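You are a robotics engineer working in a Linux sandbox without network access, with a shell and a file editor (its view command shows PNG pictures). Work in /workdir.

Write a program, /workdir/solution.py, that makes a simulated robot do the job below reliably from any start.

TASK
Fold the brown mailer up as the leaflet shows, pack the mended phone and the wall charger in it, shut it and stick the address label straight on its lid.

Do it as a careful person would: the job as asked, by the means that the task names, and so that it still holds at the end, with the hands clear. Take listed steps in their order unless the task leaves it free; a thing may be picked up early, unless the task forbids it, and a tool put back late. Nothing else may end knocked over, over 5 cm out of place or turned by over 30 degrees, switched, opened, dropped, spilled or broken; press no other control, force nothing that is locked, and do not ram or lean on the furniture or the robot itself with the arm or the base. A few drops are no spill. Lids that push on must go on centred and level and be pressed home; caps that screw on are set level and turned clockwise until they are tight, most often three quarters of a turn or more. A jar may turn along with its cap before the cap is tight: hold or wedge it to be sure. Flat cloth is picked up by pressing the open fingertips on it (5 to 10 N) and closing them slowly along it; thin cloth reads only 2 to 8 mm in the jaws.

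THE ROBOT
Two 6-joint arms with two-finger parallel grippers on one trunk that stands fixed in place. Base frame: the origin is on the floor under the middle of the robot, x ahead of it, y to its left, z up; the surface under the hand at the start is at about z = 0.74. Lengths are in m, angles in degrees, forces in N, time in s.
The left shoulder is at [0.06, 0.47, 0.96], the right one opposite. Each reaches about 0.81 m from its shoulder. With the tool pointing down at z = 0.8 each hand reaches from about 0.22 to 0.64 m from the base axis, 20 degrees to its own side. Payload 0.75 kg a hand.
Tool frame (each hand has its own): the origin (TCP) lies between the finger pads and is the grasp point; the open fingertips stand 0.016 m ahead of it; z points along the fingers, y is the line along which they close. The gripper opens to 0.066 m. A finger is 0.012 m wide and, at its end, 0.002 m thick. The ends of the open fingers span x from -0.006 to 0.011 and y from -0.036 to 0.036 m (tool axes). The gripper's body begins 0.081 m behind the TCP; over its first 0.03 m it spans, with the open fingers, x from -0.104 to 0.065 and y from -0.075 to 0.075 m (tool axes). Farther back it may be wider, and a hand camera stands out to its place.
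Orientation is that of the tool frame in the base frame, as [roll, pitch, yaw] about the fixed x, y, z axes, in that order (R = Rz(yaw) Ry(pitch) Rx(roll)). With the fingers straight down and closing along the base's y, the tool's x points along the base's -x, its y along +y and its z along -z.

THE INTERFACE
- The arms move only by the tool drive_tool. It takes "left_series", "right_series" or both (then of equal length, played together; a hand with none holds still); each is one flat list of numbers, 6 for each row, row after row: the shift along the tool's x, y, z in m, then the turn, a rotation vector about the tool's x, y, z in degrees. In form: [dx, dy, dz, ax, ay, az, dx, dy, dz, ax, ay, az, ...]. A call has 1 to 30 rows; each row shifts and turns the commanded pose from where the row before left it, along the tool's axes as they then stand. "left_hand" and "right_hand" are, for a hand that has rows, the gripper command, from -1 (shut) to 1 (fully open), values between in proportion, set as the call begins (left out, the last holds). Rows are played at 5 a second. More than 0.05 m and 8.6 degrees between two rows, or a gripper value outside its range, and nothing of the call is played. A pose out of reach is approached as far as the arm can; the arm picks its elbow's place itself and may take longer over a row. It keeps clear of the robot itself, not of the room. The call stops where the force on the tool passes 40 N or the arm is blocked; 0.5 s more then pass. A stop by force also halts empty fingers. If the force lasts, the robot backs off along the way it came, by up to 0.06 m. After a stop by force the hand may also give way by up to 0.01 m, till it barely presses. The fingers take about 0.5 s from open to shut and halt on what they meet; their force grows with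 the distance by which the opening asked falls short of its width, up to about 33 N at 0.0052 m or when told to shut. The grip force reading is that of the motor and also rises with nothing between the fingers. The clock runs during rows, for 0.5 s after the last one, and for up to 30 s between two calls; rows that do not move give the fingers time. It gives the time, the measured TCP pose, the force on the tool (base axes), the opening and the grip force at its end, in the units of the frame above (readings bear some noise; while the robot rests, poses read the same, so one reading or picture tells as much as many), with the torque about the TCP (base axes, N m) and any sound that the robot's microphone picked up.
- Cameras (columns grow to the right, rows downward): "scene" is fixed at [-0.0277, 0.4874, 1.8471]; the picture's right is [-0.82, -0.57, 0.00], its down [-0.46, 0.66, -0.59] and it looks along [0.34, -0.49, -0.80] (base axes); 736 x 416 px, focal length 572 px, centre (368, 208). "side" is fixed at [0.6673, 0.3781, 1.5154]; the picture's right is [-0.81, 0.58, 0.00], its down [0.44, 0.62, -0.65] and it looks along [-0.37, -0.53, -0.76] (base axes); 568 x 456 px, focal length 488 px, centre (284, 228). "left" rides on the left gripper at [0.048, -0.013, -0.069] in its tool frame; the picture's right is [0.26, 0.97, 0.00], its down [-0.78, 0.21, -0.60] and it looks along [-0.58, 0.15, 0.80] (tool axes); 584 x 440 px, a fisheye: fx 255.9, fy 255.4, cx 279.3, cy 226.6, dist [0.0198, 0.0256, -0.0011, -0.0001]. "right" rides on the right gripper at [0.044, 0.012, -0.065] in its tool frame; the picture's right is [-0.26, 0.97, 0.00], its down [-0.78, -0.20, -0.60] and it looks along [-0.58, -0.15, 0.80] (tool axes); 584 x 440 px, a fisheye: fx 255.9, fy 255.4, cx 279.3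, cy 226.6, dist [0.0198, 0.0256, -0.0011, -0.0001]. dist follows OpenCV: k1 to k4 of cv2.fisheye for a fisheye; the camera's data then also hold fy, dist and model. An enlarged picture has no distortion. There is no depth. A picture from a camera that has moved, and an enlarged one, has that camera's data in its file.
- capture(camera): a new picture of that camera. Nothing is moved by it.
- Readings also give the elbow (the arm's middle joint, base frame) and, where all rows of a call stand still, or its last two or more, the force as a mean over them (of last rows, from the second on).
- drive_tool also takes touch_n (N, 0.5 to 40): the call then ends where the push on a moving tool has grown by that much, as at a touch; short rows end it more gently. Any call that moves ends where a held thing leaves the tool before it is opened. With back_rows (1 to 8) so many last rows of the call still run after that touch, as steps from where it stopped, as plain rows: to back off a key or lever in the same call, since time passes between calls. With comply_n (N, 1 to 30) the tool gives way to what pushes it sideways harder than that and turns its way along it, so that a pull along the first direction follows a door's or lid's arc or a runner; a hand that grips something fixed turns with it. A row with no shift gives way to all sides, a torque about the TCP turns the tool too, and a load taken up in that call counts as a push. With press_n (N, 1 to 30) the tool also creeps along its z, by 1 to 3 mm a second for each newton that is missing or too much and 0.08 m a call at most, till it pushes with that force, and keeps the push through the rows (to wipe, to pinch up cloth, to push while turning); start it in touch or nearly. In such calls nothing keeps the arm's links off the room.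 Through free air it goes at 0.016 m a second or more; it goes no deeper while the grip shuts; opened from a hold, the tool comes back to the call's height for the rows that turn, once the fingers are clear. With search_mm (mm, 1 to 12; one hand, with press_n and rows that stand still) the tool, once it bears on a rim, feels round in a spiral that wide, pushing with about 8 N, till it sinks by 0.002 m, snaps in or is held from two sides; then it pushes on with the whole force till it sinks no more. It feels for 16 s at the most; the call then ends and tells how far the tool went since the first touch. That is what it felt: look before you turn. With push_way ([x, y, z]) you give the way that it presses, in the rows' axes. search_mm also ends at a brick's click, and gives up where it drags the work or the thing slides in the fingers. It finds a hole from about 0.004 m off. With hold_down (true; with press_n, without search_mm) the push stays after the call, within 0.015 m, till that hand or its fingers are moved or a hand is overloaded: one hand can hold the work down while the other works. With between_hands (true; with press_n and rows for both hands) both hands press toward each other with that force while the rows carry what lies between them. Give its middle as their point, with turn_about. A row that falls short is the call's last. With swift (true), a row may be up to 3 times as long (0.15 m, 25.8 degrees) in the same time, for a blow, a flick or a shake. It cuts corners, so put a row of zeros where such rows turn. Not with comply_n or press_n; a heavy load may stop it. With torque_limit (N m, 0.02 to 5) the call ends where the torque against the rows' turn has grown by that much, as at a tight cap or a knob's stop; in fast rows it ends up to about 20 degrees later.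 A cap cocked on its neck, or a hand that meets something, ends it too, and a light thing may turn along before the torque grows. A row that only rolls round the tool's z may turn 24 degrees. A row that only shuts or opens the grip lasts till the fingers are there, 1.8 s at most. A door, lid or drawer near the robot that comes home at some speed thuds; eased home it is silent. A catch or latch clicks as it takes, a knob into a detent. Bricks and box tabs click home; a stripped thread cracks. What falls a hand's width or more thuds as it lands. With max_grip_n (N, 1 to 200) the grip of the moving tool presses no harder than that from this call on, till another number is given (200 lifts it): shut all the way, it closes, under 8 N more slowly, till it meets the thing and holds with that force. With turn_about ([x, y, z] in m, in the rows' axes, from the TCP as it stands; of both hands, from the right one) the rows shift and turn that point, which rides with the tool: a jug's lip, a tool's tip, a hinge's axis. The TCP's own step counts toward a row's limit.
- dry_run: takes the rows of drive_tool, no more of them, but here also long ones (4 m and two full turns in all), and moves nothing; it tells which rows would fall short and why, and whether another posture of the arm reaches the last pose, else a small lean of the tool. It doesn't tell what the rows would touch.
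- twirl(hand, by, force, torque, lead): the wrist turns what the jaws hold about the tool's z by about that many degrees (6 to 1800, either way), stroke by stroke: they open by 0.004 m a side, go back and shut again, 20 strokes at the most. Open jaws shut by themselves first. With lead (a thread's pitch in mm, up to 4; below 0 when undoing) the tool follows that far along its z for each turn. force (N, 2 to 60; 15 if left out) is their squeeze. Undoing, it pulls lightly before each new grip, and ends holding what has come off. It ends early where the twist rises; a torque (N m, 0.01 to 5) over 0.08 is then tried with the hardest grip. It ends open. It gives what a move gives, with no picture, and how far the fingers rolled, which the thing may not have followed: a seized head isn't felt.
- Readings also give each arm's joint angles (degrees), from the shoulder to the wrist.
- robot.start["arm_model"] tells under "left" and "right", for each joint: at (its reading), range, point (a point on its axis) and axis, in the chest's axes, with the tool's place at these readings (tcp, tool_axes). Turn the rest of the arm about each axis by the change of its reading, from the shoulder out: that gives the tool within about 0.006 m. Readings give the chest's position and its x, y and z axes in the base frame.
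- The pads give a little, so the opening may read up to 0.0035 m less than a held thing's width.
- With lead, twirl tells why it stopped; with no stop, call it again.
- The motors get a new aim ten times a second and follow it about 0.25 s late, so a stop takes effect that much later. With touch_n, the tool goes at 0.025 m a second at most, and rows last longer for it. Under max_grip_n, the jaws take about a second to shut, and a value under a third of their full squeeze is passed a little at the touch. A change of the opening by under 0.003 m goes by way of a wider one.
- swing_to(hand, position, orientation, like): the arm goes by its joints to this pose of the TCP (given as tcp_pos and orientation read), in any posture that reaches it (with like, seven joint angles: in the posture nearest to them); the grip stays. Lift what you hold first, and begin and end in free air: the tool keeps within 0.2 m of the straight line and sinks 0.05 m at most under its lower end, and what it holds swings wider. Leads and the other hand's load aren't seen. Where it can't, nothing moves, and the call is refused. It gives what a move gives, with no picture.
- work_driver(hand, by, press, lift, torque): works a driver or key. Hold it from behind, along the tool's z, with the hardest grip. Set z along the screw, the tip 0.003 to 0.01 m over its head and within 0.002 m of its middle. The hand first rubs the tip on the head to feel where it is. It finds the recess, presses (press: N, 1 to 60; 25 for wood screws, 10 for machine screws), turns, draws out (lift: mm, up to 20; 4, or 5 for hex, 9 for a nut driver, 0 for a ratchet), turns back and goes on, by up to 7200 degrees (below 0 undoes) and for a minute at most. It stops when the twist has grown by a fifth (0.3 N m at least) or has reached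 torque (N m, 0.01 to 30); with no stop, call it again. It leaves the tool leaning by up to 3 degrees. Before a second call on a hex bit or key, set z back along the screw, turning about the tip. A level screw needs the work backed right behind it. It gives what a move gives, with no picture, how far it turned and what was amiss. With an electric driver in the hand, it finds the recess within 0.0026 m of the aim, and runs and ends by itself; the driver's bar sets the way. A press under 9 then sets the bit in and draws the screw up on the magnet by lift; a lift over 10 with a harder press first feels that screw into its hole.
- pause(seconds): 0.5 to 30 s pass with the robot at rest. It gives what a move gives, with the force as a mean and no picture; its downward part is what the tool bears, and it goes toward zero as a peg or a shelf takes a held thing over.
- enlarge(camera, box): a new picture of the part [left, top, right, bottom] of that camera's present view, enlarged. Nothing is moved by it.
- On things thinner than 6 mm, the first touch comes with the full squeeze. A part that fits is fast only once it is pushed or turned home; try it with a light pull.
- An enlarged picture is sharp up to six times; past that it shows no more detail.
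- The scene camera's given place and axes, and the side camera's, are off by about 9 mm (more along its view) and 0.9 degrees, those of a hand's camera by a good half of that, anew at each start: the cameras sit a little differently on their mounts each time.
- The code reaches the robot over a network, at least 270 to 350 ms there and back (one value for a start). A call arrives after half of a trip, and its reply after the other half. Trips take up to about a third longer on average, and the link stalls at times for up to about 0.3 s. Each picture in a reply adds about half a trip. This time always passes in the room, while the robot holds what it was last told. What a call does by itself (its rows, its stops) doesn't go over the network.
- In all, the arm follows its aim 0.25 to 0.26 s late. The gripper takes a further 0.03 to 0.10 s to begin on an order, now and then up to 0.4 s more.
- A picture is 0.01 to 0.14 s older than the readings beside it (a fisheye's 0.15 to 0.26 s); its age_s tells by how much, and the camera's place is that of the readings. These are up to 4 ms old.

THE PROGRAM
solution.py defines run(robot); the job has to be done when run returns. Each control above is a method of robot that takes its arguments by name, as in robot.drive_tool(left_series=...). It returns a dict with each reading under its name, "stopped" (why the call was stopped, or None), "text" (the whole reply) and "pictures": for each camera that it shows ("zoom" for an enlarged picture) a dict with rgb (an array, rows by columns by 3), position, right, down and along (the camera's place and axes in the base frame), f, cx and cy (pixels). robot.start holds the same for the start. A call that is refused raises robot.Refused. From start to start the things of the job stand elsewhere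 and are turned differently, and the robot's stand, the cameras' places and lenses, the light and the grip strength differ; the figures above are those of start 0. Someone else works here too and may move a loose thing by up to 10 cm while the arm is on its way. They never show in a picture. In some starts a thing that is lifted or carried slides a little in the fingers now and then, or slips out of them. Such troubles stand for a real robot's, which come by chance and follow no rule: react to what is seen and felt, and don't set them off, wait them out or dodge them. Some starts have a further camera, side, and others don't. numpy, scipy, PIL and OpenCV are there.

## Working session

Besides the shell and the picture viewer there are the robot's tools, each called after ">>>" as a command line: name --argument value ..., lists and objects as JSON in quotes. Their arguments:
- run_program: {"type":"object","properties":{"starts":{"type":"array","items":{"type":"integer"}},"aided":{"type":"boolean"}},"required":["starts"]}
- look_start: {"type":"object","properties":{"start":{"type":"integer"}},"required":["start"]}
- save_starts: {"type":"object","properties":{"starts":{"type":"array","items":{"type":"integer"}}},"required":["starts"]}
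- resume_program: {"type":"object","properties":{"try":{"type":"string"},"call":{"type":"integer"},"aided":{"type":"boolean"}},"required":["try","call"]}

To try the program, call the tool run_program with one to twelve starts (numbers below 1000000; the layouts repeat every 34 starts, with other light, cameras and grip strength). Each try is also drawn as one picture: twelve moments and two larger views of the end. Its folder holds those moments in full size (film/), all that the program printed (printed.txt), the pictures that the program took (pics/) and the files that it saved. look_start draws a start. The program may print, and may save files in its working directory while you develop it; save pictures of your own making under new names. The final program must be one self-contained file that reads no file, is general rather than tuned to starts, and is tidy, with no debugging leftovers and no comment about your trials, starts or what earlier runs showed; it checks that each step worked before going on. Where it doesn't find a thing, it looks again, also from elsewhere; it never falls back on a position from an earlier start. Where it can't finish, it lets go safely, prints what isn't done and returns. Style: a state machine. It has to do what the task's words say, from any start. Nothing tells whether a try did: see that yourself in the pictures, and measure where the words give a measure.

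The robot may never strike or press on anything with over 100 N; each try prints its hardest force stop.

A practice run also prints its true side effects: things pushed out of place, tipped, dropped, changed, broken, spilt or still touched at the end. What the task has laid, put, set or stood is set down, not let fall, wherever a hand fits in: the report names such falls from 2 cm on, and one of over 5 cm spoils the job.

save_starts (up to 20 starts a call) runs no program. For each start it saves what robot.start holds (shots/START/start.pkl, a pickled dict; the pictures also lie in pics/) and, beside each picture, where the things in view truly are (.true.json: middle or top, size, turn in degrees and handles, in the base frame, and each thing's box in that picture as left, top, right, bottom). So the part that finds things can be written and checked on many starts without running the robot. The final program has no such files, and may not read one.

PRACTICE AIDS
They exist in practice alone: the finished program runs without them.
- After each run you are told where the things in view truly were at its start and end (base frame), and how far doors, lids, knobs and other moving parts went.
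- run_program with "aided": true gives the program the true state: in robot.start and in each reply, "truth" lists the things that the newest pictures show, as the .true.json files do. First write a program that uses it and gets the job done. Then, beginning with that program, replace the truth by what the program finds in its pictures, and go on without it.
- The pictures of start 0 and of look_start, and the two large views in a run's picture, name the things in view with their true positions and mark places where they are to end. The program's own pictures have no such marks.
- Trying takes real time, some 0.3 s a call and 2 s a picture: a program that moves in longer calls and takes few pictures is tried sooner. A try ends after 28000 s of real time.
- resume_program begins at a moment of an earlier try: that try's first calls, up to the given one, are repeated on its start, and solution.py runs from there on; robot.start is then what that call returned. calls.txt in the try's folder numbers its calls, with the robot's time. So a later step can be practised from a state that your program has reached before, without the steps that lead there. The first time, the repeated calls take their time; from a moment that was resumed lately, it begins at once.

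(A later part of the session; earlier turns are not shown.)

>>> run_program --starts '[12,3,20]' --aided true

```text
start 12: the program ran to its end; ended at 303 s after 213 calls; force stops 0; side effects: rp mailer right back ear is still touched; rp mailer right side is still touched; picture: runs/078_start12/film.png
truly, at the start (base frame, m): brown mailer middle [0.332, -0.066, 0.741], turned -85.0 degrees; mended phone middle [0.288, -0.341, 0.748], turned -37.0 degrees; brown mailer inside top [0.336, -0.066, 0.743], turned -85.0 degrees; wall charger middle [0.555, -0.262, 0.749], turned -54.0 degrees; address label middle [0.515, 0.187, 0.815], turned -56.0 degrees; brown mailer left outer wall middle [0.321, 0.051, 0.741], turned to -0.0 degrees (shut 90.0, open 0.0); brown mailer left wall top middle [0.318, 0.084, 0.741], turned to -0.0 degrees (shut 90.0, open 0.0); brown mailer left back ear middle [0.401, 0.048, 0.741], turned to 0.0 degrees (shut 90.0, open 0.0); brown mailer left inner wall middle [0.315, 0.116, 0.741], turned to -0.0 degrees (shut 90.0, open 0.0); brown mailer left front ear middle [0.243, 0.034, 0.741], turned to -0.0 degrees (shut 90.0, open 0.0); brown mailer left lid wing middle [0.483, 0.046, 0.741], turned to 0.0 degrees (shut 90.0, open 0.0); brown mailer back wall middle [0.412, -0.059, 0.741], turned to -0.0 degrees (shut 90.0, open 0.0); brown mailer front wall middle [0.251, -0.073, 0.741], turned to 0.0 degrees (shut 90.0, open 0.0); brown mailer right inner wall middle [0.348, -0.248, 0.741], turned to -0.0 degrees (shut 90.0, open 0.0); brown mailer right wall top middle [0.345, -0.217, 0.741], turned to -0.0 degrees (shut 90.0, open 0.0); brown mailer right outer wall middle [0.342, -0.184, 0.741],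 turned to -0.0 degrees (shut 90.0, open 0.0)
truly, at the end (base frame, m): brown mailer middle [0.373, -0.172, 0.885], turned -155.0 degrees; mended phone middle [0.288, -0.341, 0.748], turned -37.0 degrees; brown mailer inside top [0.374, -0.176, 0.883], turned -155.0 degrees; wall charger middle [0.558, -0.265, 0.749], turned -48.0 degrees; address label middle [0.515, 0.187, 0.815], turned -56.0 degrees; brown mailer right back ear middle [0.296, -0.279, 0.908], turned to 0.2 degrees (shut 90.0, open 0.0); brown mailer right lid wing middle [0.318, -0.351, 0.877], turned to 0.3 degrees (shut 90.0, open 0.0); brown mailer right outer wall middle [0.284, -0.213, 0.95], turned to -5.0 degrees (shut 90.0, open 0.0); brown mailer right wall top middle [0.257, -0.223, 0.967], turned to 1.3 degrees (shut 90.0, open 0.0); brown mailer back wall middle [0.376, -0.242, 0.846], turned to 20.4 degrees (shut 90.0, open 0.0); brown mailer right inner wall middle [0.233, -0.233, 0.985], turned to 1.3 degrees (shut 90.0, open 0.0); brown mailer lid middle [0.391, -0.316, 0.821], turned to 0.0 degrees (shut 90.0, open 0.0); brown mailer right front ear middle [0.304, -0.151, 0.996], turned to 0.5 degrees (shut 90.0, open 0.0); brown mailer tuck flap middle [0.406, -0.386, 0.797], turned to -0.1 degrees (shut 90.0, open 0.0); brown mailer front wall middle [0.384, -0.112, 0.935], turned to 21.8 degrees (shut 90.0, open 0.0); brown mailer left back ear middle [0.456, -0.203, 0.786], turned to 1.2 degrees (shut 90.0, open 0.0)
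truly, parts that move: brown mailer left outer wall turns from 90 (shut) to 0 (open) degrees: -0 at the start, -0 to 1.7 on the way, 1.3 at the end; brown mailer left wall top turns from 90 (shut) to 0 (open) degrees: -0 at the start, -0 to 0.4 on the way, 0.4 at the end; brown mailer left back ear turns from 90 (shut) to 0 (open) degrees: 0 at the start, 0 to 1.6 on the way, 1.2 at the end; brown mailer left inner wall turns from 90 (shut) to 0 (open) degrees: -0 at the start, -0 to 0.2 on the way, 0.2 at the end; brown mailer left front ear turns from 90 (shut) to 0 (open) degrees: -0 at the start, -0 to 0.1 on the way, 0.1 at the end; brown mailer left lid wing turns from 90 (shut) to 0 (open) degrees: 0 at the start, 0 to 1.2 on the way, 1.2 at the end; brown mailer back wall turns from 90 (shut) to 0 (open) degrees: -0 at the start, -0 to 53.4 on the way, 20.4 at the end; brown mailer front wall turns from 90 (shut) to 0 (open) degrees: 0 at the start, 0 to 52.2 on the way, 21.8 at the end

start 3: the program ran to its end; ended at 319 s after 206 calls; force stops 1, the hardest at 40 N; side effects: rp mailer left inner is still touched; picture: runs/078_start3/film.png
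truly, at the start (base frame, m): brown mailer middle [0.228, 0.034, 0.741], turned -93.0 degrees; mended phone middle [0.292, -0.219, 0.748], turned -177.0 degrees; brown mailer inside top [0.232, 0.034, 0.743], turned -93.0 degrees; wall charger middle [0.46, -0.187, 0.749], turned -36.0 degrees; address label middle [0.344, 0.391, 0.815], turned -109.0 degrees; brown mailer left back ear middle [0.313, 0.138, 0.741], turned to 0.0 degrees (shut 90.0, open 0.0); brown mailer left lid wing middle [0.394, 0.125, 0.741], turned to 0.0 degrees (shut 90.0, open 0.0); brown mailer back wall middle [0.309, 0.03, 0.741], turned to -0.0 degrees (shut 90.0, open 0.0); brown mailer left outer wall middle [0.234, 0.152, 0.741], turned to -0.0 degrees (shut 90.0, open 0.0); brown mailer left wall top middle [0.236, 0.185, 0.741], turned to -0.0 degrees (shut 90.0, open 0.0); brown mailer right back ear middle [0.303, -0.077, 0.741], turned to 0.0 degrees (shut 90.0, open 0.0); brown mailer lid middle [0.389, 0.027, 0.741], turned to -0.0 degrees (shut 90.0, open 0.0); brown mailer right lid wing middle [0.384, -0.072, 0.741], turned to 0.0 degrees (shut 90.0, open 0.0); brown mailer left inner wall middle [0.237, 0.217, 0.741], turned to -0.0 degrees (shut 90.0, open 0.0); brown mailer right outer wall middle [0.223, -0.084, 0.741], turned to -0.0 degrees (shut 90.0, open 0.0); brown mailer right wall top middle [0.221, -0.116, 0.741], turned to -0.0 degrees (shut 90.0, open 0.0)
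truly, at the end (base frame, m): brown mailer middle [0.377, 0.139, 0.763], turned 20.0 degrees; mended phone middle [0.292, -0.219, 0.748], turned -177.0 degrees; brown mailer inside top [0.375, 0.142, 0.766], turned 20.0 degrees; wall charger middle [0.46, -0.187, 0.749], turned -36.0 degrees; address label middle [0.344, 0.391, 0.815], turned -109.0 degrees; brown mailer tuck flap middle [0.298, 0.346, 0.845], turned to 1.0 degrees (shut 90.0, open 0.0); brown mailer lid middle [0.323, 0.281, 0.817], turned to 1.5 degrees (shut 90.0, open 0.0); brown mailer right lid wing middle [0.416, 0.314, 0.822], turned to 1.8 degrees (shut 90.0, open 0.0); brown mailer left lid wing middle [0.23, 0.247, 0.812], turned to 0.8 degrees (shut 90.0, open 0.0); label feeder middle [0.388, 0.376, 0.777], turned -109.0 degrees; brown mailer back wall middle [0.349, 0.211, 0.789], turned to 1.6 degrees (shut 90.0, open 0.0); brown mailer right back ear middle [0.451, 0.246, 0.794], turned to 1.2 degrees (shut 90.0, open 0.0); brown mailer left front ear middle [0.302, 0.031, 0.744], turned to 1.2 degrees (shut 90.0, open 0.0); black plug middle [0.211, 0.472, 0.746], turned 180.0 degrees; white plug middle [0.266, 0.507, 0.744], turned 180.0 degrees; brown mailer left back ear middle [0.249, 0.173, 0.783], turned to 0.4 degrees (shut 90.0, open 0.0)
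truly, parts that move: brown mailer left back ear turns from 90 (shut) to 0 (open) degrees: 0 at the start, -4.7 to 1.2 on the way, 0.4 at the end; brown mailer left lid wing turns from 90 (shut) to 0 (open) degrees: 0 at the start, 0 to 1.4 on the way, 0.8 at the end; brown mailer back wall turns from 90 (shut) to 0 (open) degrees: -0 at the start, -2.4 to 4.5 on the way, 1.6 at the end; brown mailer left outer wall turns from 90 (shut) to 0 (open) degrees: -0 at the start, -5.2 to 7.9 on the way, 1.8 at the end; brown mailer left wall top turns from 90 (shut) to 0 (open) degrees: -0 at the start, -0 to 3.5 on the way, 0.2 at the end; brown mailer right back ear turns from 90 (shut) to 0 (open) degrees: 0 at the start, 0 to 2.3 on the way, 1.2 at the end; brown mailer lid turns from 90 (shut) to 0 (open) degrees: -0 at the start, -24.1 to 1.5 on the way, 1.5 at the end; brown mailer right lid wing turns from 90 (shut) to 0 (open) degrees: 0 at the start, 0 to 1.8 on the way, 1.8 at the end

start 20: the program ran to its end; ended at 342 s after 243 calls; force stops 0; side effects: none; picture: runs/078_start20/film.png
truly, at the start (base frame, m): brown mailer middle [0.328, -0.099, 0.741], turned -87.0 degrees; mended phone middle [0.372, -0.411, 0.748], turned -74.0 degrees; brown mailer inside top [0.332, -0.098, 0.743], turned -87.0 degrees; wall charger middle [0.603, -0.334, 0.749], turned -174.0 degrees; address label middle [0.509, 0.166, 0.815], turned -91.0 degrees; brown mailer right inner wall middle [0.337, -0.281, 0.741], turned to -0.0 degrees (shut 90.0, open 0.0); brown mailer right wall top middle [0.335, -0.249, 0.741], turned to -0.0 degrees (shut 90.0, open 0.0); brown mailer right outer wall middle [0.334, -0.216, 0.741], turned to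 -0.0 degrees (shut 90.0, open 0.0); brown mailer right back ear middle [0.413, -0.202, 0.741], turned to 0.0 degrees (shut 90.0, open 0.0); brown mailer right front ear middle [0.254, -0.209, 0.741], turned to -0.0 degrees (shut 90.0, open 0.0); brown mailer left outer wall middle [0.323, 0.019, 0.741], turned to -0.0 degrees (shut 90.0, open 0.0); brown mailer right lid wing middle [0.493, -0.19, 0.741], turned to 0.0 degrees (shut 90.0, open 0.0); brown mailer left wall top middle [0.322, 0.052, 0.741], turned to -0.0 degrees (shut 90.0, open 0.0); brown mailer left front ear middle [0.244, 0.005, 0.741], turned to -0.0 degrees (shut 90.0, open 0.0); brown mailer left inner wall middle [0.32, 0.084, 0.741], turned to -0.0 degrees (shut 90.0, open 0.0); brown mailer left back ear middle [0.403, 0.012, 0.741], turned to 0.0 degrees (shut 90.0, open 0.0)
truly, at the end (base frame, m): brown mailer middle [0.369, -0.169, 0.742], turned -132.0 degrees; mended phone middle [0.372, -0.411, 0.748], turned -74.0 degrees; brown mailer inside top [0.372, -0.172, 0.743], turned -132.0 degrees; wall charger middle [0.603, -0.335, 0.749], turned -174.0 degrees; address label middle [0.509, 0.166, 0.815], turned -91.0 degrees; brown mailer right lid wing middle [0.416, -0.345, 0.78], turned to 0.7 degrees (shut 90.0, open 0.0); brown mailer right back ear middle [0.354, -0.301, 0.751], turned to -1.3 degrees (shut 90.0, open 0.0); brown mailer right inner wall middle [0.246, -0.304, 0.742], turned to 0.4 degrees (shut 90.0, open 0.0); brown mailer right wall top middle [0.267, -0.28, 0.742], turned to 0.2 degrees (shut 90.0, open 0.0); brown mailer left front ear middle [0.384, -0.037, 0.752], turned to 0.0 degrees (shut 90.0, open 0.0); brown mailer right outer wall middle [0.289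, -0.256, 0.742], turned to -0.2 degrees (shut 90.0, open 0.0); black plug middle [0.311, 0.272, 0.746], turned 180.0 degrees; brown mailer lid middle [0.482, -0.272, 0.78], turned to -1.1 degrees (shut 90.0, open 0.0); brown mailer tuck flap middle [0.535, -0.32, 0.805], turned to 0.4 degrees (shut 90.0, open 0.0); white plug middle [0.366, 0.307, 0.744], turned 180.0 degrees; brown mailer front wall middle [0.311, -0.116, 0.752], turned to 21.2 degrees (shut 90.0, open 0.0)
truly, parts that move: brown mailer right inner wall turns from 90 (shut) to 0 (open) degrees: -0 at the start, -0 to 2 on the way, 0.4 at the end; brown mailer right wall top turns from 90 (shut) to 0 (open) degrees: -0 at the start, -0 to 2.6 on the way, 0.2 at the end; brown mailer right outer wall turns from 90 (shut) to 0 (open) degrees: -0 at the start, -7 to 0.6 on the way, -0.2 at the end; brown mailer right back ear turns from 90 (shut) to 0 (open) degrees: 0 at the start, -5.6 to 7.4 on the way, -1.3 at the end; brown mailer right front ear turns from 90 (shut) to 0 (open) degrees: -0 at the start, -5.4 to 0.2 on the way, 0.1 at the end; brown mailer left outer wall turns from 90 (shut) to 0 (open) degrees: -0 at the start, -0 to 2 on the way, 0.8 at the end; brown mailer right lid wing turns from 90 (shut) to 0 (open) degrees: 0 at the start, -0.2 to 0.9 on the way, 0.7 at the end; brown mailer left wall top turns from 90 (shut) to 0 (open) degrees: -0 at the start, -0 to 0.3 on the way, 0.2 at the end
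```

```bash
cd /workdir; for k in 12 3 20; do cut -c1-150 runs/078_start$k/out.txt | head -70; done
```

```text
== #0 t0 survey
cal 11 ['scene', 'side'] [-0.3  0.7  0.3]
== #62 t94 clear_table
== #62 t94 crease_walls
room right [350. -60. -85.] 16
 #109 landed r 98,-80,0 e(-1,1,0) g62.1/0 
 #110 squeezed r 98,-79,0 e(-1,3,0) g56.6/19 
 #111 harder r 98,-81,-0 e(-1,1,-0) g51.5/26 
 #112 turned r 97,-80,6 e(-2,-1,1) g51.5/25 front=12
  #113 STOP stopped in row 3 (right hand): the held thing left the tool; the commanded pose is now the
 #115 turned r 98,-74,10 e(-1,2,-3) g41.1/0 front=2
 #116 open r 97,-82,15 e(-2,-0,0) g58.1/0 
 #117 rock r 98,-80,20 e(-1,2,2) g57.9/0 
 #118 rock r 98,-82,23 e(-1,-1,2) g57.9/0 
 #119 out r 98,-71,39 e(-1,0,0) g57.9/0 
 #134 landed r 98,-81,1 e(-1,1,0) g61.6/0 
 #135 squeezed r 98,-80,1 e(-1,2,0) g55.7/18 
 #136 harder r 98,-82,-1 e(-1,-0,-2) g51.6/25 
 #137 turned r 98,-81,3 e(-1,-2,-2) g51.4/24 front=10
 #138 turned r 98,-78,11 e(-1,-2,-2) g50.9/23 front=26 Rfear=-2
 #139 turned r 98,-69,22 e(-1,-1,-0) g50.9/24 box(-2,-0,2) front=52 Rfear=-4
 #140 turned r 98,-77,12 e(-1,0,-0) g51.6/24 box(-2,0,2) front=26
 #141 open r 96,-79,14 e(-3,1,-0) g58.5/1 box(-3,2,1,t1) 
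 #142 rock r 95,-79,19 e(-4,0,2) g58.4/0 box(-2,2,0,t2) Rtop=4 Router=-7 Rfear=3
 #143 rock r 97,-80,21 e(-2,-1,2) g58.4/0 front=22 Rtop=1 Router=0 Rfear=0
 #144 out r 99,-70,38 e(-0,-0,0) g58.4/0 
 #158 landed r 98,84,1 e(-1,3,1) g61.3/0 
 #159 squeezed r 98,82,1 e(-1,0,1) g51.3/20 
 #160 turned r 100,78,6 e(1,-1,1) g51.2/19 back=11
  #161 STOP stopped in row 3 (right hand): the held thing left the tool; the commanded pose is now the
 #163 turned r 103,73,12 e(4,-3,-2) g40.7/0 box(-1,-0,-2) back=0
 #164 open r 100,82,16 e(1,1,1) g57.6/0 box(-2,0,-1) 
  !! [('crease_walls', 1523), ('lever', 1557), ('work', 1031)] box(-2,0,-1) 
crease_walls: right hand out of reach, approached as far as the arm can: row 4 (row 4: the arm can't take that pose from this posture; short by 0.004 
  #174 look box(-2,1,-1) 
== #174 t250 crease_walls
room right None 16
 #197 landed r 99,80,0 e(-0,-1,1) g61.3/0 
 #198 squeezed r 99,82,0 e(-0,0,0) g51.4/19 
 #199 turned r 101,76,4 e(2,-3,-2) g51.7/19 box(1,-3,-1) back=9
 #200 turned r 103,71,12 e(4,-5,-1) g51.7/18 box(1,-2,-3) back=26 Rbear=-2
 #201 turned r 103,64,23 e(4,-4,1) g51.5/18 box(-0,1,-4) back=53 Rbear=-5
 #202 turned r 100,76,13 e(1,-1,0) g52.1/20 box(3,-3,0) back=26 Rbear=-0
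 #203 open r 100,80,15 e(1,1,1) g57.6/0 box(3,-1,-0,t1) back=22 Router=-2
  !! [('crease_walls', 1523), ('lever', 1557), ('work', 1031)] box(5,-4,2,t1) Router=-5
crease_walls: right hand out of reach, approached as far as the arm can: row 4 (row 4: the arm can't take that pose from this posture; short by 0.006 
  #213 look box(119,22,-81,t53) 
== #213 t301 end {'Louter': 1, 'Ltop': 0, 'Lbear': 1, 'Linner': 0, 'Lfear': 0, 'Lwing': 1, 'back': 20, 'front': 22, 'Rinner': 1, 'Rtop': 1, 'Router': 
== #0 t0 survey
cal 11 ['scene', 'side'] [3.6 0.7 0.1]
== #58 t98 clear_table
== #58 t98 crease_walls
room left [ 325.  100. -105.] 6
  #80 look box(4,-5,1) 
 #113 landed l -99,-81,1 e(-0,0,1) g61.8/0 
 #114 squeezed l -99,-80,1 e(-0,2,1) g54.9/19 
 #115 harder l -99,-82,-0 e(-0,-0,-0) g51.5/26 
 #116 turned l -99,-81,4 e(0,-2,-1) g51.5/25 front=10
 #117 turned l -99,-79,12 e(0,-3,-1) g51.1/25 Lfear=-2 front=27
 #118 turned l -99,-70,23 e(0,-2,1) g51.1/25 Lfear=-5 front=54
 #119 turned l -99,-78,12 e(-0,-2,-0) g51.6/25 Lfear=-2 front=26
 #120 open l -99,-80,14 e(-0,2,-0) g58.6/0 
 #121 rock l -98,-79,18 e(1,2,1) g58.6/1 box(0,1,-1,t1) Louter=-5 Ltop=4
 #122 rock l -97,-84,20 e(2,-3,0) g58.2/0 Louter=-0 Ltop=1 front=21
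 #123 out l -100,-72,37 e(-1,-1,-1) g58.2/0 
 #141 landed l -100,82,1 e(-1,1,1) g62.5/1 
 #142 squeezed l -99,81,1 e(-0,-0,1) g55.0/16 
 #143 harder l -100,83,1 e(-1,2,2) g47.1/19 
 #144 open l -100,86,1 e(-1,-3,1) g58.0/0 box(0,-2,1) 
 #145 rock l -99,94,9 e(0,5,6) g58.4/0 
 #146 rock l -97,89,8 e(2,1,2) g58.4/0 
 #147 out l -99,79,26 e(0,1,2) g58.4/0 
 #164 landed l -99,80,1 e(0,-1,1) g62.2/0 
 #165 squeezed l -99,79,1 e(-0,-3,1) g58.6/18 
  #166 STOP stopped in row 3 (left hand): the force on the tool passed its limit at 40 N (the readings
  !! [('crease_walls', 1523), ('lever', 1544), ('close', 375)] 
crease_walls: stopped in row 3 (left hand): the force on the tool passed its limit at 40 N (the readings are from after the stop); the commanded pose 
  #176 look box(-141,34,98,t31) Lbear=-4 Louter=-3 Router=4 Rtop=3
== #176 t269 crease_walls
  #180 look box(-0,0,-0,t31) 
room right [325.  40. -85.] 14
  #182 STOP stopped in row 9 (left hand): the held thing left the tool; the commanded pose is now the 
  !! [('crease_walls', 1516), ('make_room', 1260), ('move', 1328)] box(-1,-88,26,t19) Lbear=0 Louter=1 Router=1
crease_walls: stopped in row 9 (left hand): the held thing left the tool; the commanded pose is now the measured one
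  #189 look box(-1,-87,26,t19) Lfear=0
== #189 t284 crease_walls
  #192 look box(0,0,0,t19) 
room right [325.  40. -85.] 14
  #197 look box(-1,-4,-2,t14) back=4 Louter=8 Lfear=5
  !! [('crease_walls', 1516), ('make_room', 1260), ('move', 1328)] box(0,-0,0,t14) 
crease_walls: the right hand cannot reach [0.5 0.2 0.8]
  #206 look box(0,1,2,t18) back=2 Louter=2 Lfear=1
== #206 t316 end {'Lbear': 0, 'Lwing': 1, 'back': 2, 'Louter': 2, 'Ltop': 0, 'Rbear': 1, 'lid': 2, 'Rwing': 2, 'Linner': 0, 'Router': 0, 'Rtop': 1, 'L
== #0 t0 survey
cal 11 ['scene', 'side'] [ 0.8 -0.1  0.4]
== #66 t100 clear_table
== #66 t100 crease_walls
room right [ 375. -100.  -90.] 16
  #86 look box(1,-3,0) 
 #112 landed r 98,-80,0 e(-1,2,0) g61.9/0 
 #113 squeezed r 98,-81,-1 e(-1,1,-1) g52.0/18 
 #114 turned r 98,-80,3 e(-1,-1,-2) g51.8/18 front=9
 #115 turned r 99,-77,11 e(-0,-0,-2) g51.6/18 Rfear=-2 front=25
 #116 turned r 98,-69,21 e(-1,-1,-1) g51.2/20 front=51
 #117 turned r 98,-76,12 e(-1,1,-0) g51.8/21 box(-1,1,1,t1) front=25
 #118 open r 97,-79,15 e(-2,0,0) g57.9/1 box(-1,1,1,t1) Router=-3
 #119 rock r 97,-78,19 e(-2,1,2) g58.0/0 box(-1,1,1,t2) Router=-5 Rfear=-5
 #120 rock r 98,-80,22 e(-1,-1,2) g57.2/0 Router=1 Rfear=0 front=21
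 #121 out r 100,-70,39 e(1,-1,1) g57.2/0 
 #140 landed r 97,83,1 e(-2,2,1) g61.5/0 
 #141 squeezed r 97,80,0 e(-2,-1,1) g53.7/18 
 #142 turned r 98,76,5 e(-1,-4,-1) g41.5/0 
 #143 open r 98,81,5 e(-1,-3,-1) g58.5/1 
 #144 rock r 97,89,14 e(-2,5,5) g58.2/0 
 #145 rock r 96,85,14 e(-3,1,2) g58.2/0 
 #146 out r 98,76,32 e(-1,1,2) g58.2/0 
 #162 landed r 99,83,1 e(0,1,1) g62.4/1 
 #163 squeezed r 99,82,-1 e(0,0,-1) g51.8/19 
 #164 turned r 101,79,4 e(2,-0,-1) g51.8/17 back=10
  #165 STOP stopped in row 3 (right hand): the held thing left the tool; the commanded pose is now the
 #167 turned r 103,69,10 e(4,-7,-3) g41.6/0 box(1,-2,-2) Rbear=6 back=1
 #168 open r 102,74,16 e(3,-2,1) g58.0/0 box(0,-3,-2) 
 #169 rock r 100,80,20 e(1,3,2) g58.0/0 box(0,-0,-0,t1) Router=-3
 #170 rock r 97,77,22 e(-2,0,2) g58.0/0 Router=0 Rbear=1
 #171 out r 99,66,39 e(-0,-0,1) g58.0/0 
 #184 landed r 100,82,0 e(1,0,1) g61.3/0 
 #185 squeezed r 100,83,-0 e(1,2,0) g51.5/18 
 #186 turned r 102,78,4 e(3,-1,-2) g51.4/18 box(2,-1,-1) back=9
 #187 turned r 104,73,12 e(5,-3,-1) g51.2/20 box(1,-0,-3) Rbear=-2 back=27
  #188 STOP stopped in row 4 (right hand): the held thing left the tool; the commanded pose is now the
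 #190 turned r 103,65,18 e(4,-3,-4) g39.6/0 box(-0,7,-5) Rbear=7 back=5
 #191 open r 99,71,28 e(0,1,2) g58.1/0 box(-1,5,-3) 
 #192 rock r 98,73,30 e(-1,3,2) g58.1/0 box(-3,5,-1) Rbear=-0
 #193 rock r 97,71,34 e(-2,1,3) g58.1/0 box(-3,5,-1) 
 #194 out r 99,62,51 e(-0,2,2) g58.1/0 box(-3,5,-1) 
  #198 look box(-3,5,-1) 
 #212 landed r 99,82,1 e(-0,0,1) g62.1/0 
 #213 squeezed r 99,80,0 e(-0,-2,0) g55.0/18 
 #214 harder r 99,81,-1 e(0,-1,-1) g51.5/26 box(2,-2,1) 
 #215 turned r 101,78,4 e(2,-1,-1) g51.5/25 box(2,-1,-1) back=15
 #216 turned r 103,74,12 e(4,-2,-1) g51.1/25 box(-0,3,-4) Rbear=-3 back=32
 #217 turned r 103,66,23 e(4,-2,1) g51.2/25 box(-1,5,-5) Rbear=-6 back=60
 #218 turned r 100,76,12 e(1,-1,0) g51.2/27 box(5,-4,1) Rbear=-2 back=32
 #219 open r 100,79,15 e(1,0,1) g58.4/0 box(4,-2,0) back=26
  !! [('crease_walls', 1523), ('lever', 1557), ('work', 1031)] box(1,-2,1,t2) Rtop=2 Router=-6
crease_walls: right hand out of reach, approached as far as the arm can: row 4 (row 4: the arm can't take that pose from this posture; short by 0.005 
  #229 look box(72,-5,-40) Rtop=0 Router=-0 back=21
== #229 t327 crease_walls
== #233 t327 stand_front
room right [ 412.5 -100.   -85. ] 16
  !! [('stand_front', 1568), ('make_room', 1260), ('move', 1328)] 
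stand_front: the left hand cannot reach [ 0.4 -0.1  0.8]
== #238 t335 stand_front
room right [ 412.5 -100.   -85. ] 16
  !! [('stand_front', 1568), ('make_room', 1260), ('move', 1328)] 
stand_front: the left hand cannot reach [ 0.4 -0.1  0.8]
== #243 t340 end {'Rinner': 0, 'Rtop': 0, 'Router': 0, 'Rbear': -1, 'Rfear': 0, 'Louter': 1, 'Rwing': 1, 'Ltop': 0, 'Lfear': 0, 'Linner': 0, 'Lbear': 
```

```bash
cd /workdir; grep -n "def tipping" -A12 src_ctx7/poses.py; grep -n -B3 -A8 "tipped" runs/072_start{0,12}/out.txt | cut -c1-170; grep -n -A42 "stand_back" runs/072_start12/out.txt | cut -c1-150 | head -64
```

```text
42:def tipping(grasp, a):
43-    """The hand that holds the front wall, with the floor tipped up about the back crease."""
44-    return pose([grasp[0, 3], 0.0515 - 0.103 * cosd(a), 0.103 * sind(a) + 0.001], grasp[:3, :3])
45-
46-
47-def before_front(side, a):
48-    return hand(side, [25, -75.5 - 59 * cosd(a), max(8, 59 * sind(a) - 18)], (22, 0))
49-
50-
51-def on_front(side, a):
52-    return touching(side, 'front', (25, -96), {'front': a}, (22, np.interp(a, [40, 100], [0, -5])), -90)
53-
54-
runs/072_start0/out.txt-15-== #114 t218 crease_back
runs/072_start0/out.txt-16-room right [325. -60. -90.] 16
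runs/072_start0/out.txt-17-  #121 look box(2,4,-1) 
runs/072_start0/out.txt:18: #125 tipped l -45,97,2 e(-0,2,-1) g0.0/25 r 29,-30,66 e(-1,-3,-1) g2.6/6 box(-0,11,1,t36) back=36 front=53
runs/072_start0/out.txt-19-  #133 look box(0,3,1) back=29 front=83
runs/072_start0/out.txt-20-== #133 t246 stand_front
runs/072_start0/out.txt-21-room right [375. -60. -85.] 16
runs/072_start0/out.txt-22-  #148 look box(-0,20,1,t28) front=47
runs/072_start0/out.txt-23-  #153 look box(0,-2,-0,t28) 
runs/072_start0/out.txt-24- #164 front l -51,33,1 e(-1,1,-0) g0.0/25 r 18,-19,27 e(-7,-6,4) g0.0/24 box(2,-3,1) Lfear=-28 front=147 Rfear=-28
runs/072_start0/out.txt-25-  #174 look box(2,-2,1) Lfear=-12 front=82 Rfear=-12
runs/072_start0/out.txt-26-== #174 t300 stand_back
--
runs/072_start12/out.txt-23-  #130 look box(-3,1,-1) front=88
runs/072_start12/out.txt-24-== #130 t221 crease_back
runs/072_start12/out.txt-25-room right None 16
runs/072_start12/out.txt:26: #134 tipped l -45,95,2 e(-0,0,-1) g0.0/26 r 66,-26,66 e(3,1,-1) g1.9/33 box(2,14,2,t36) back=36 front=53
runs/072_start12/out.txt-27-  #142 look box(0,2,-0) back=30 front=88
runs/072_start12/out.txt-28-== #142 t240 stand_front
runs/072_start12/out.txt-29-room right [ 375. -100.  -85.] 16
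runs/072_start12/out.txt-30-  #156 look box(-1,14,2,t20) front=51
runs/072_start12/out.txt-31-  #160 look box(-0,-1,-0,t20) 
runs/072_start12/out.txt-32- #170 front l -49,32,1 e(1,0,-0) g0.0/26 r 20,-18,27 e(-5,-5,3) g0.0/26 box(2,-2,0) Lfear=-31 front=148 Rfear=-31
runs/072_start12/out.txt-33-  #180 look box(2,-2,1) Lfear=-13 front=82 Rfear=-13
runs/072_start12/out.txt-34-== #180 t291 stand_back
34:== #180 t291 stand_back
35-room right [275. -60. -90.] 16
36-  #195 look box(0,-5,-0) back=27 front=89
37-room right [ 312.5  -60.  -105. ] 16
38-  #201 look box(-0,2,1) 
39-  #208 look front=82
40- #220 back l -160,1,4 e(-0,1,1) g60.4/1 r 2,1,34 e(-8,-5,16) g0.0/26 box(2,2,0) Lbear=-28 back=149 front=77 lid=6 Rbear=-28
41-  #229 look box(3,-1,-1) Lbear=-13 back=81 Rbear=-13
42-== #229 t361 fold_ears
43-room right [337.5 -60.  -90. ] 16
44-  #239 look box(1,-5,-0,t1) back=78 front=89 lid=4
45-room right [337.5 -60.  -90. ] 16
46-  #245 look box(0,-3,-1) 
47-  #252 look front=82
48-  #265 look back=76 front=90
49-room left [312.5 -60.  -75. ] 16
50-  #271 look box(3,-0,-0) 
51- #281 Lbear l -51,30,24 e(3,1,2) g0.0/26 box(8,8,-3) Lbear=130 Lwing=11 back=79
52-  #285 look box(7,7,-2) Lbear=66
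53-  !! [('fold_ears', 1628), ('expect', 1488)] 
54-fold_ears: the left back ear stands at 66 degrees
55-  #294 look front=82
56-== #294 t451 fold_ears
57-room right None 16
58-  #303 look back=75 front=90
59-room left None 16
60- #311 Lbear l -55,33,23 e(-1,4,1) g0.0/26 Lbear=149 back=70
61-  #315 look Lbear=77
62-room left [350. -60. -90.] 16
63-  #322 look box(-1,-3,1) 
64- #331 Lfear l -54,-30,21 e(0,-3,-1) g0.0/26 Lfear=157
65-  #336 look Lfear=81
66-room left [ 375. -140.  -80.] 16
67-  #351 look box(2,-3,2) Lwing=14 back=82
68-room left [ 387.5 -120.   -90. ] 16
69-  #358 look box(2,0,-1) 
70-  #366 look front=82
71-  #371 look box(3,-5,3) back=80
72-  #378 look box(-0,-5,-0) front=89
73-room right None 10
74- #385 Rbear r 56,31,22 e(1,2,-1) g0.2/26 box(-3,-0,-1) back=71 Rbear=145
75-  #389 look box(-3,-1,-1) Rbear=74
76-room right [400. -40. -90.] 16
```

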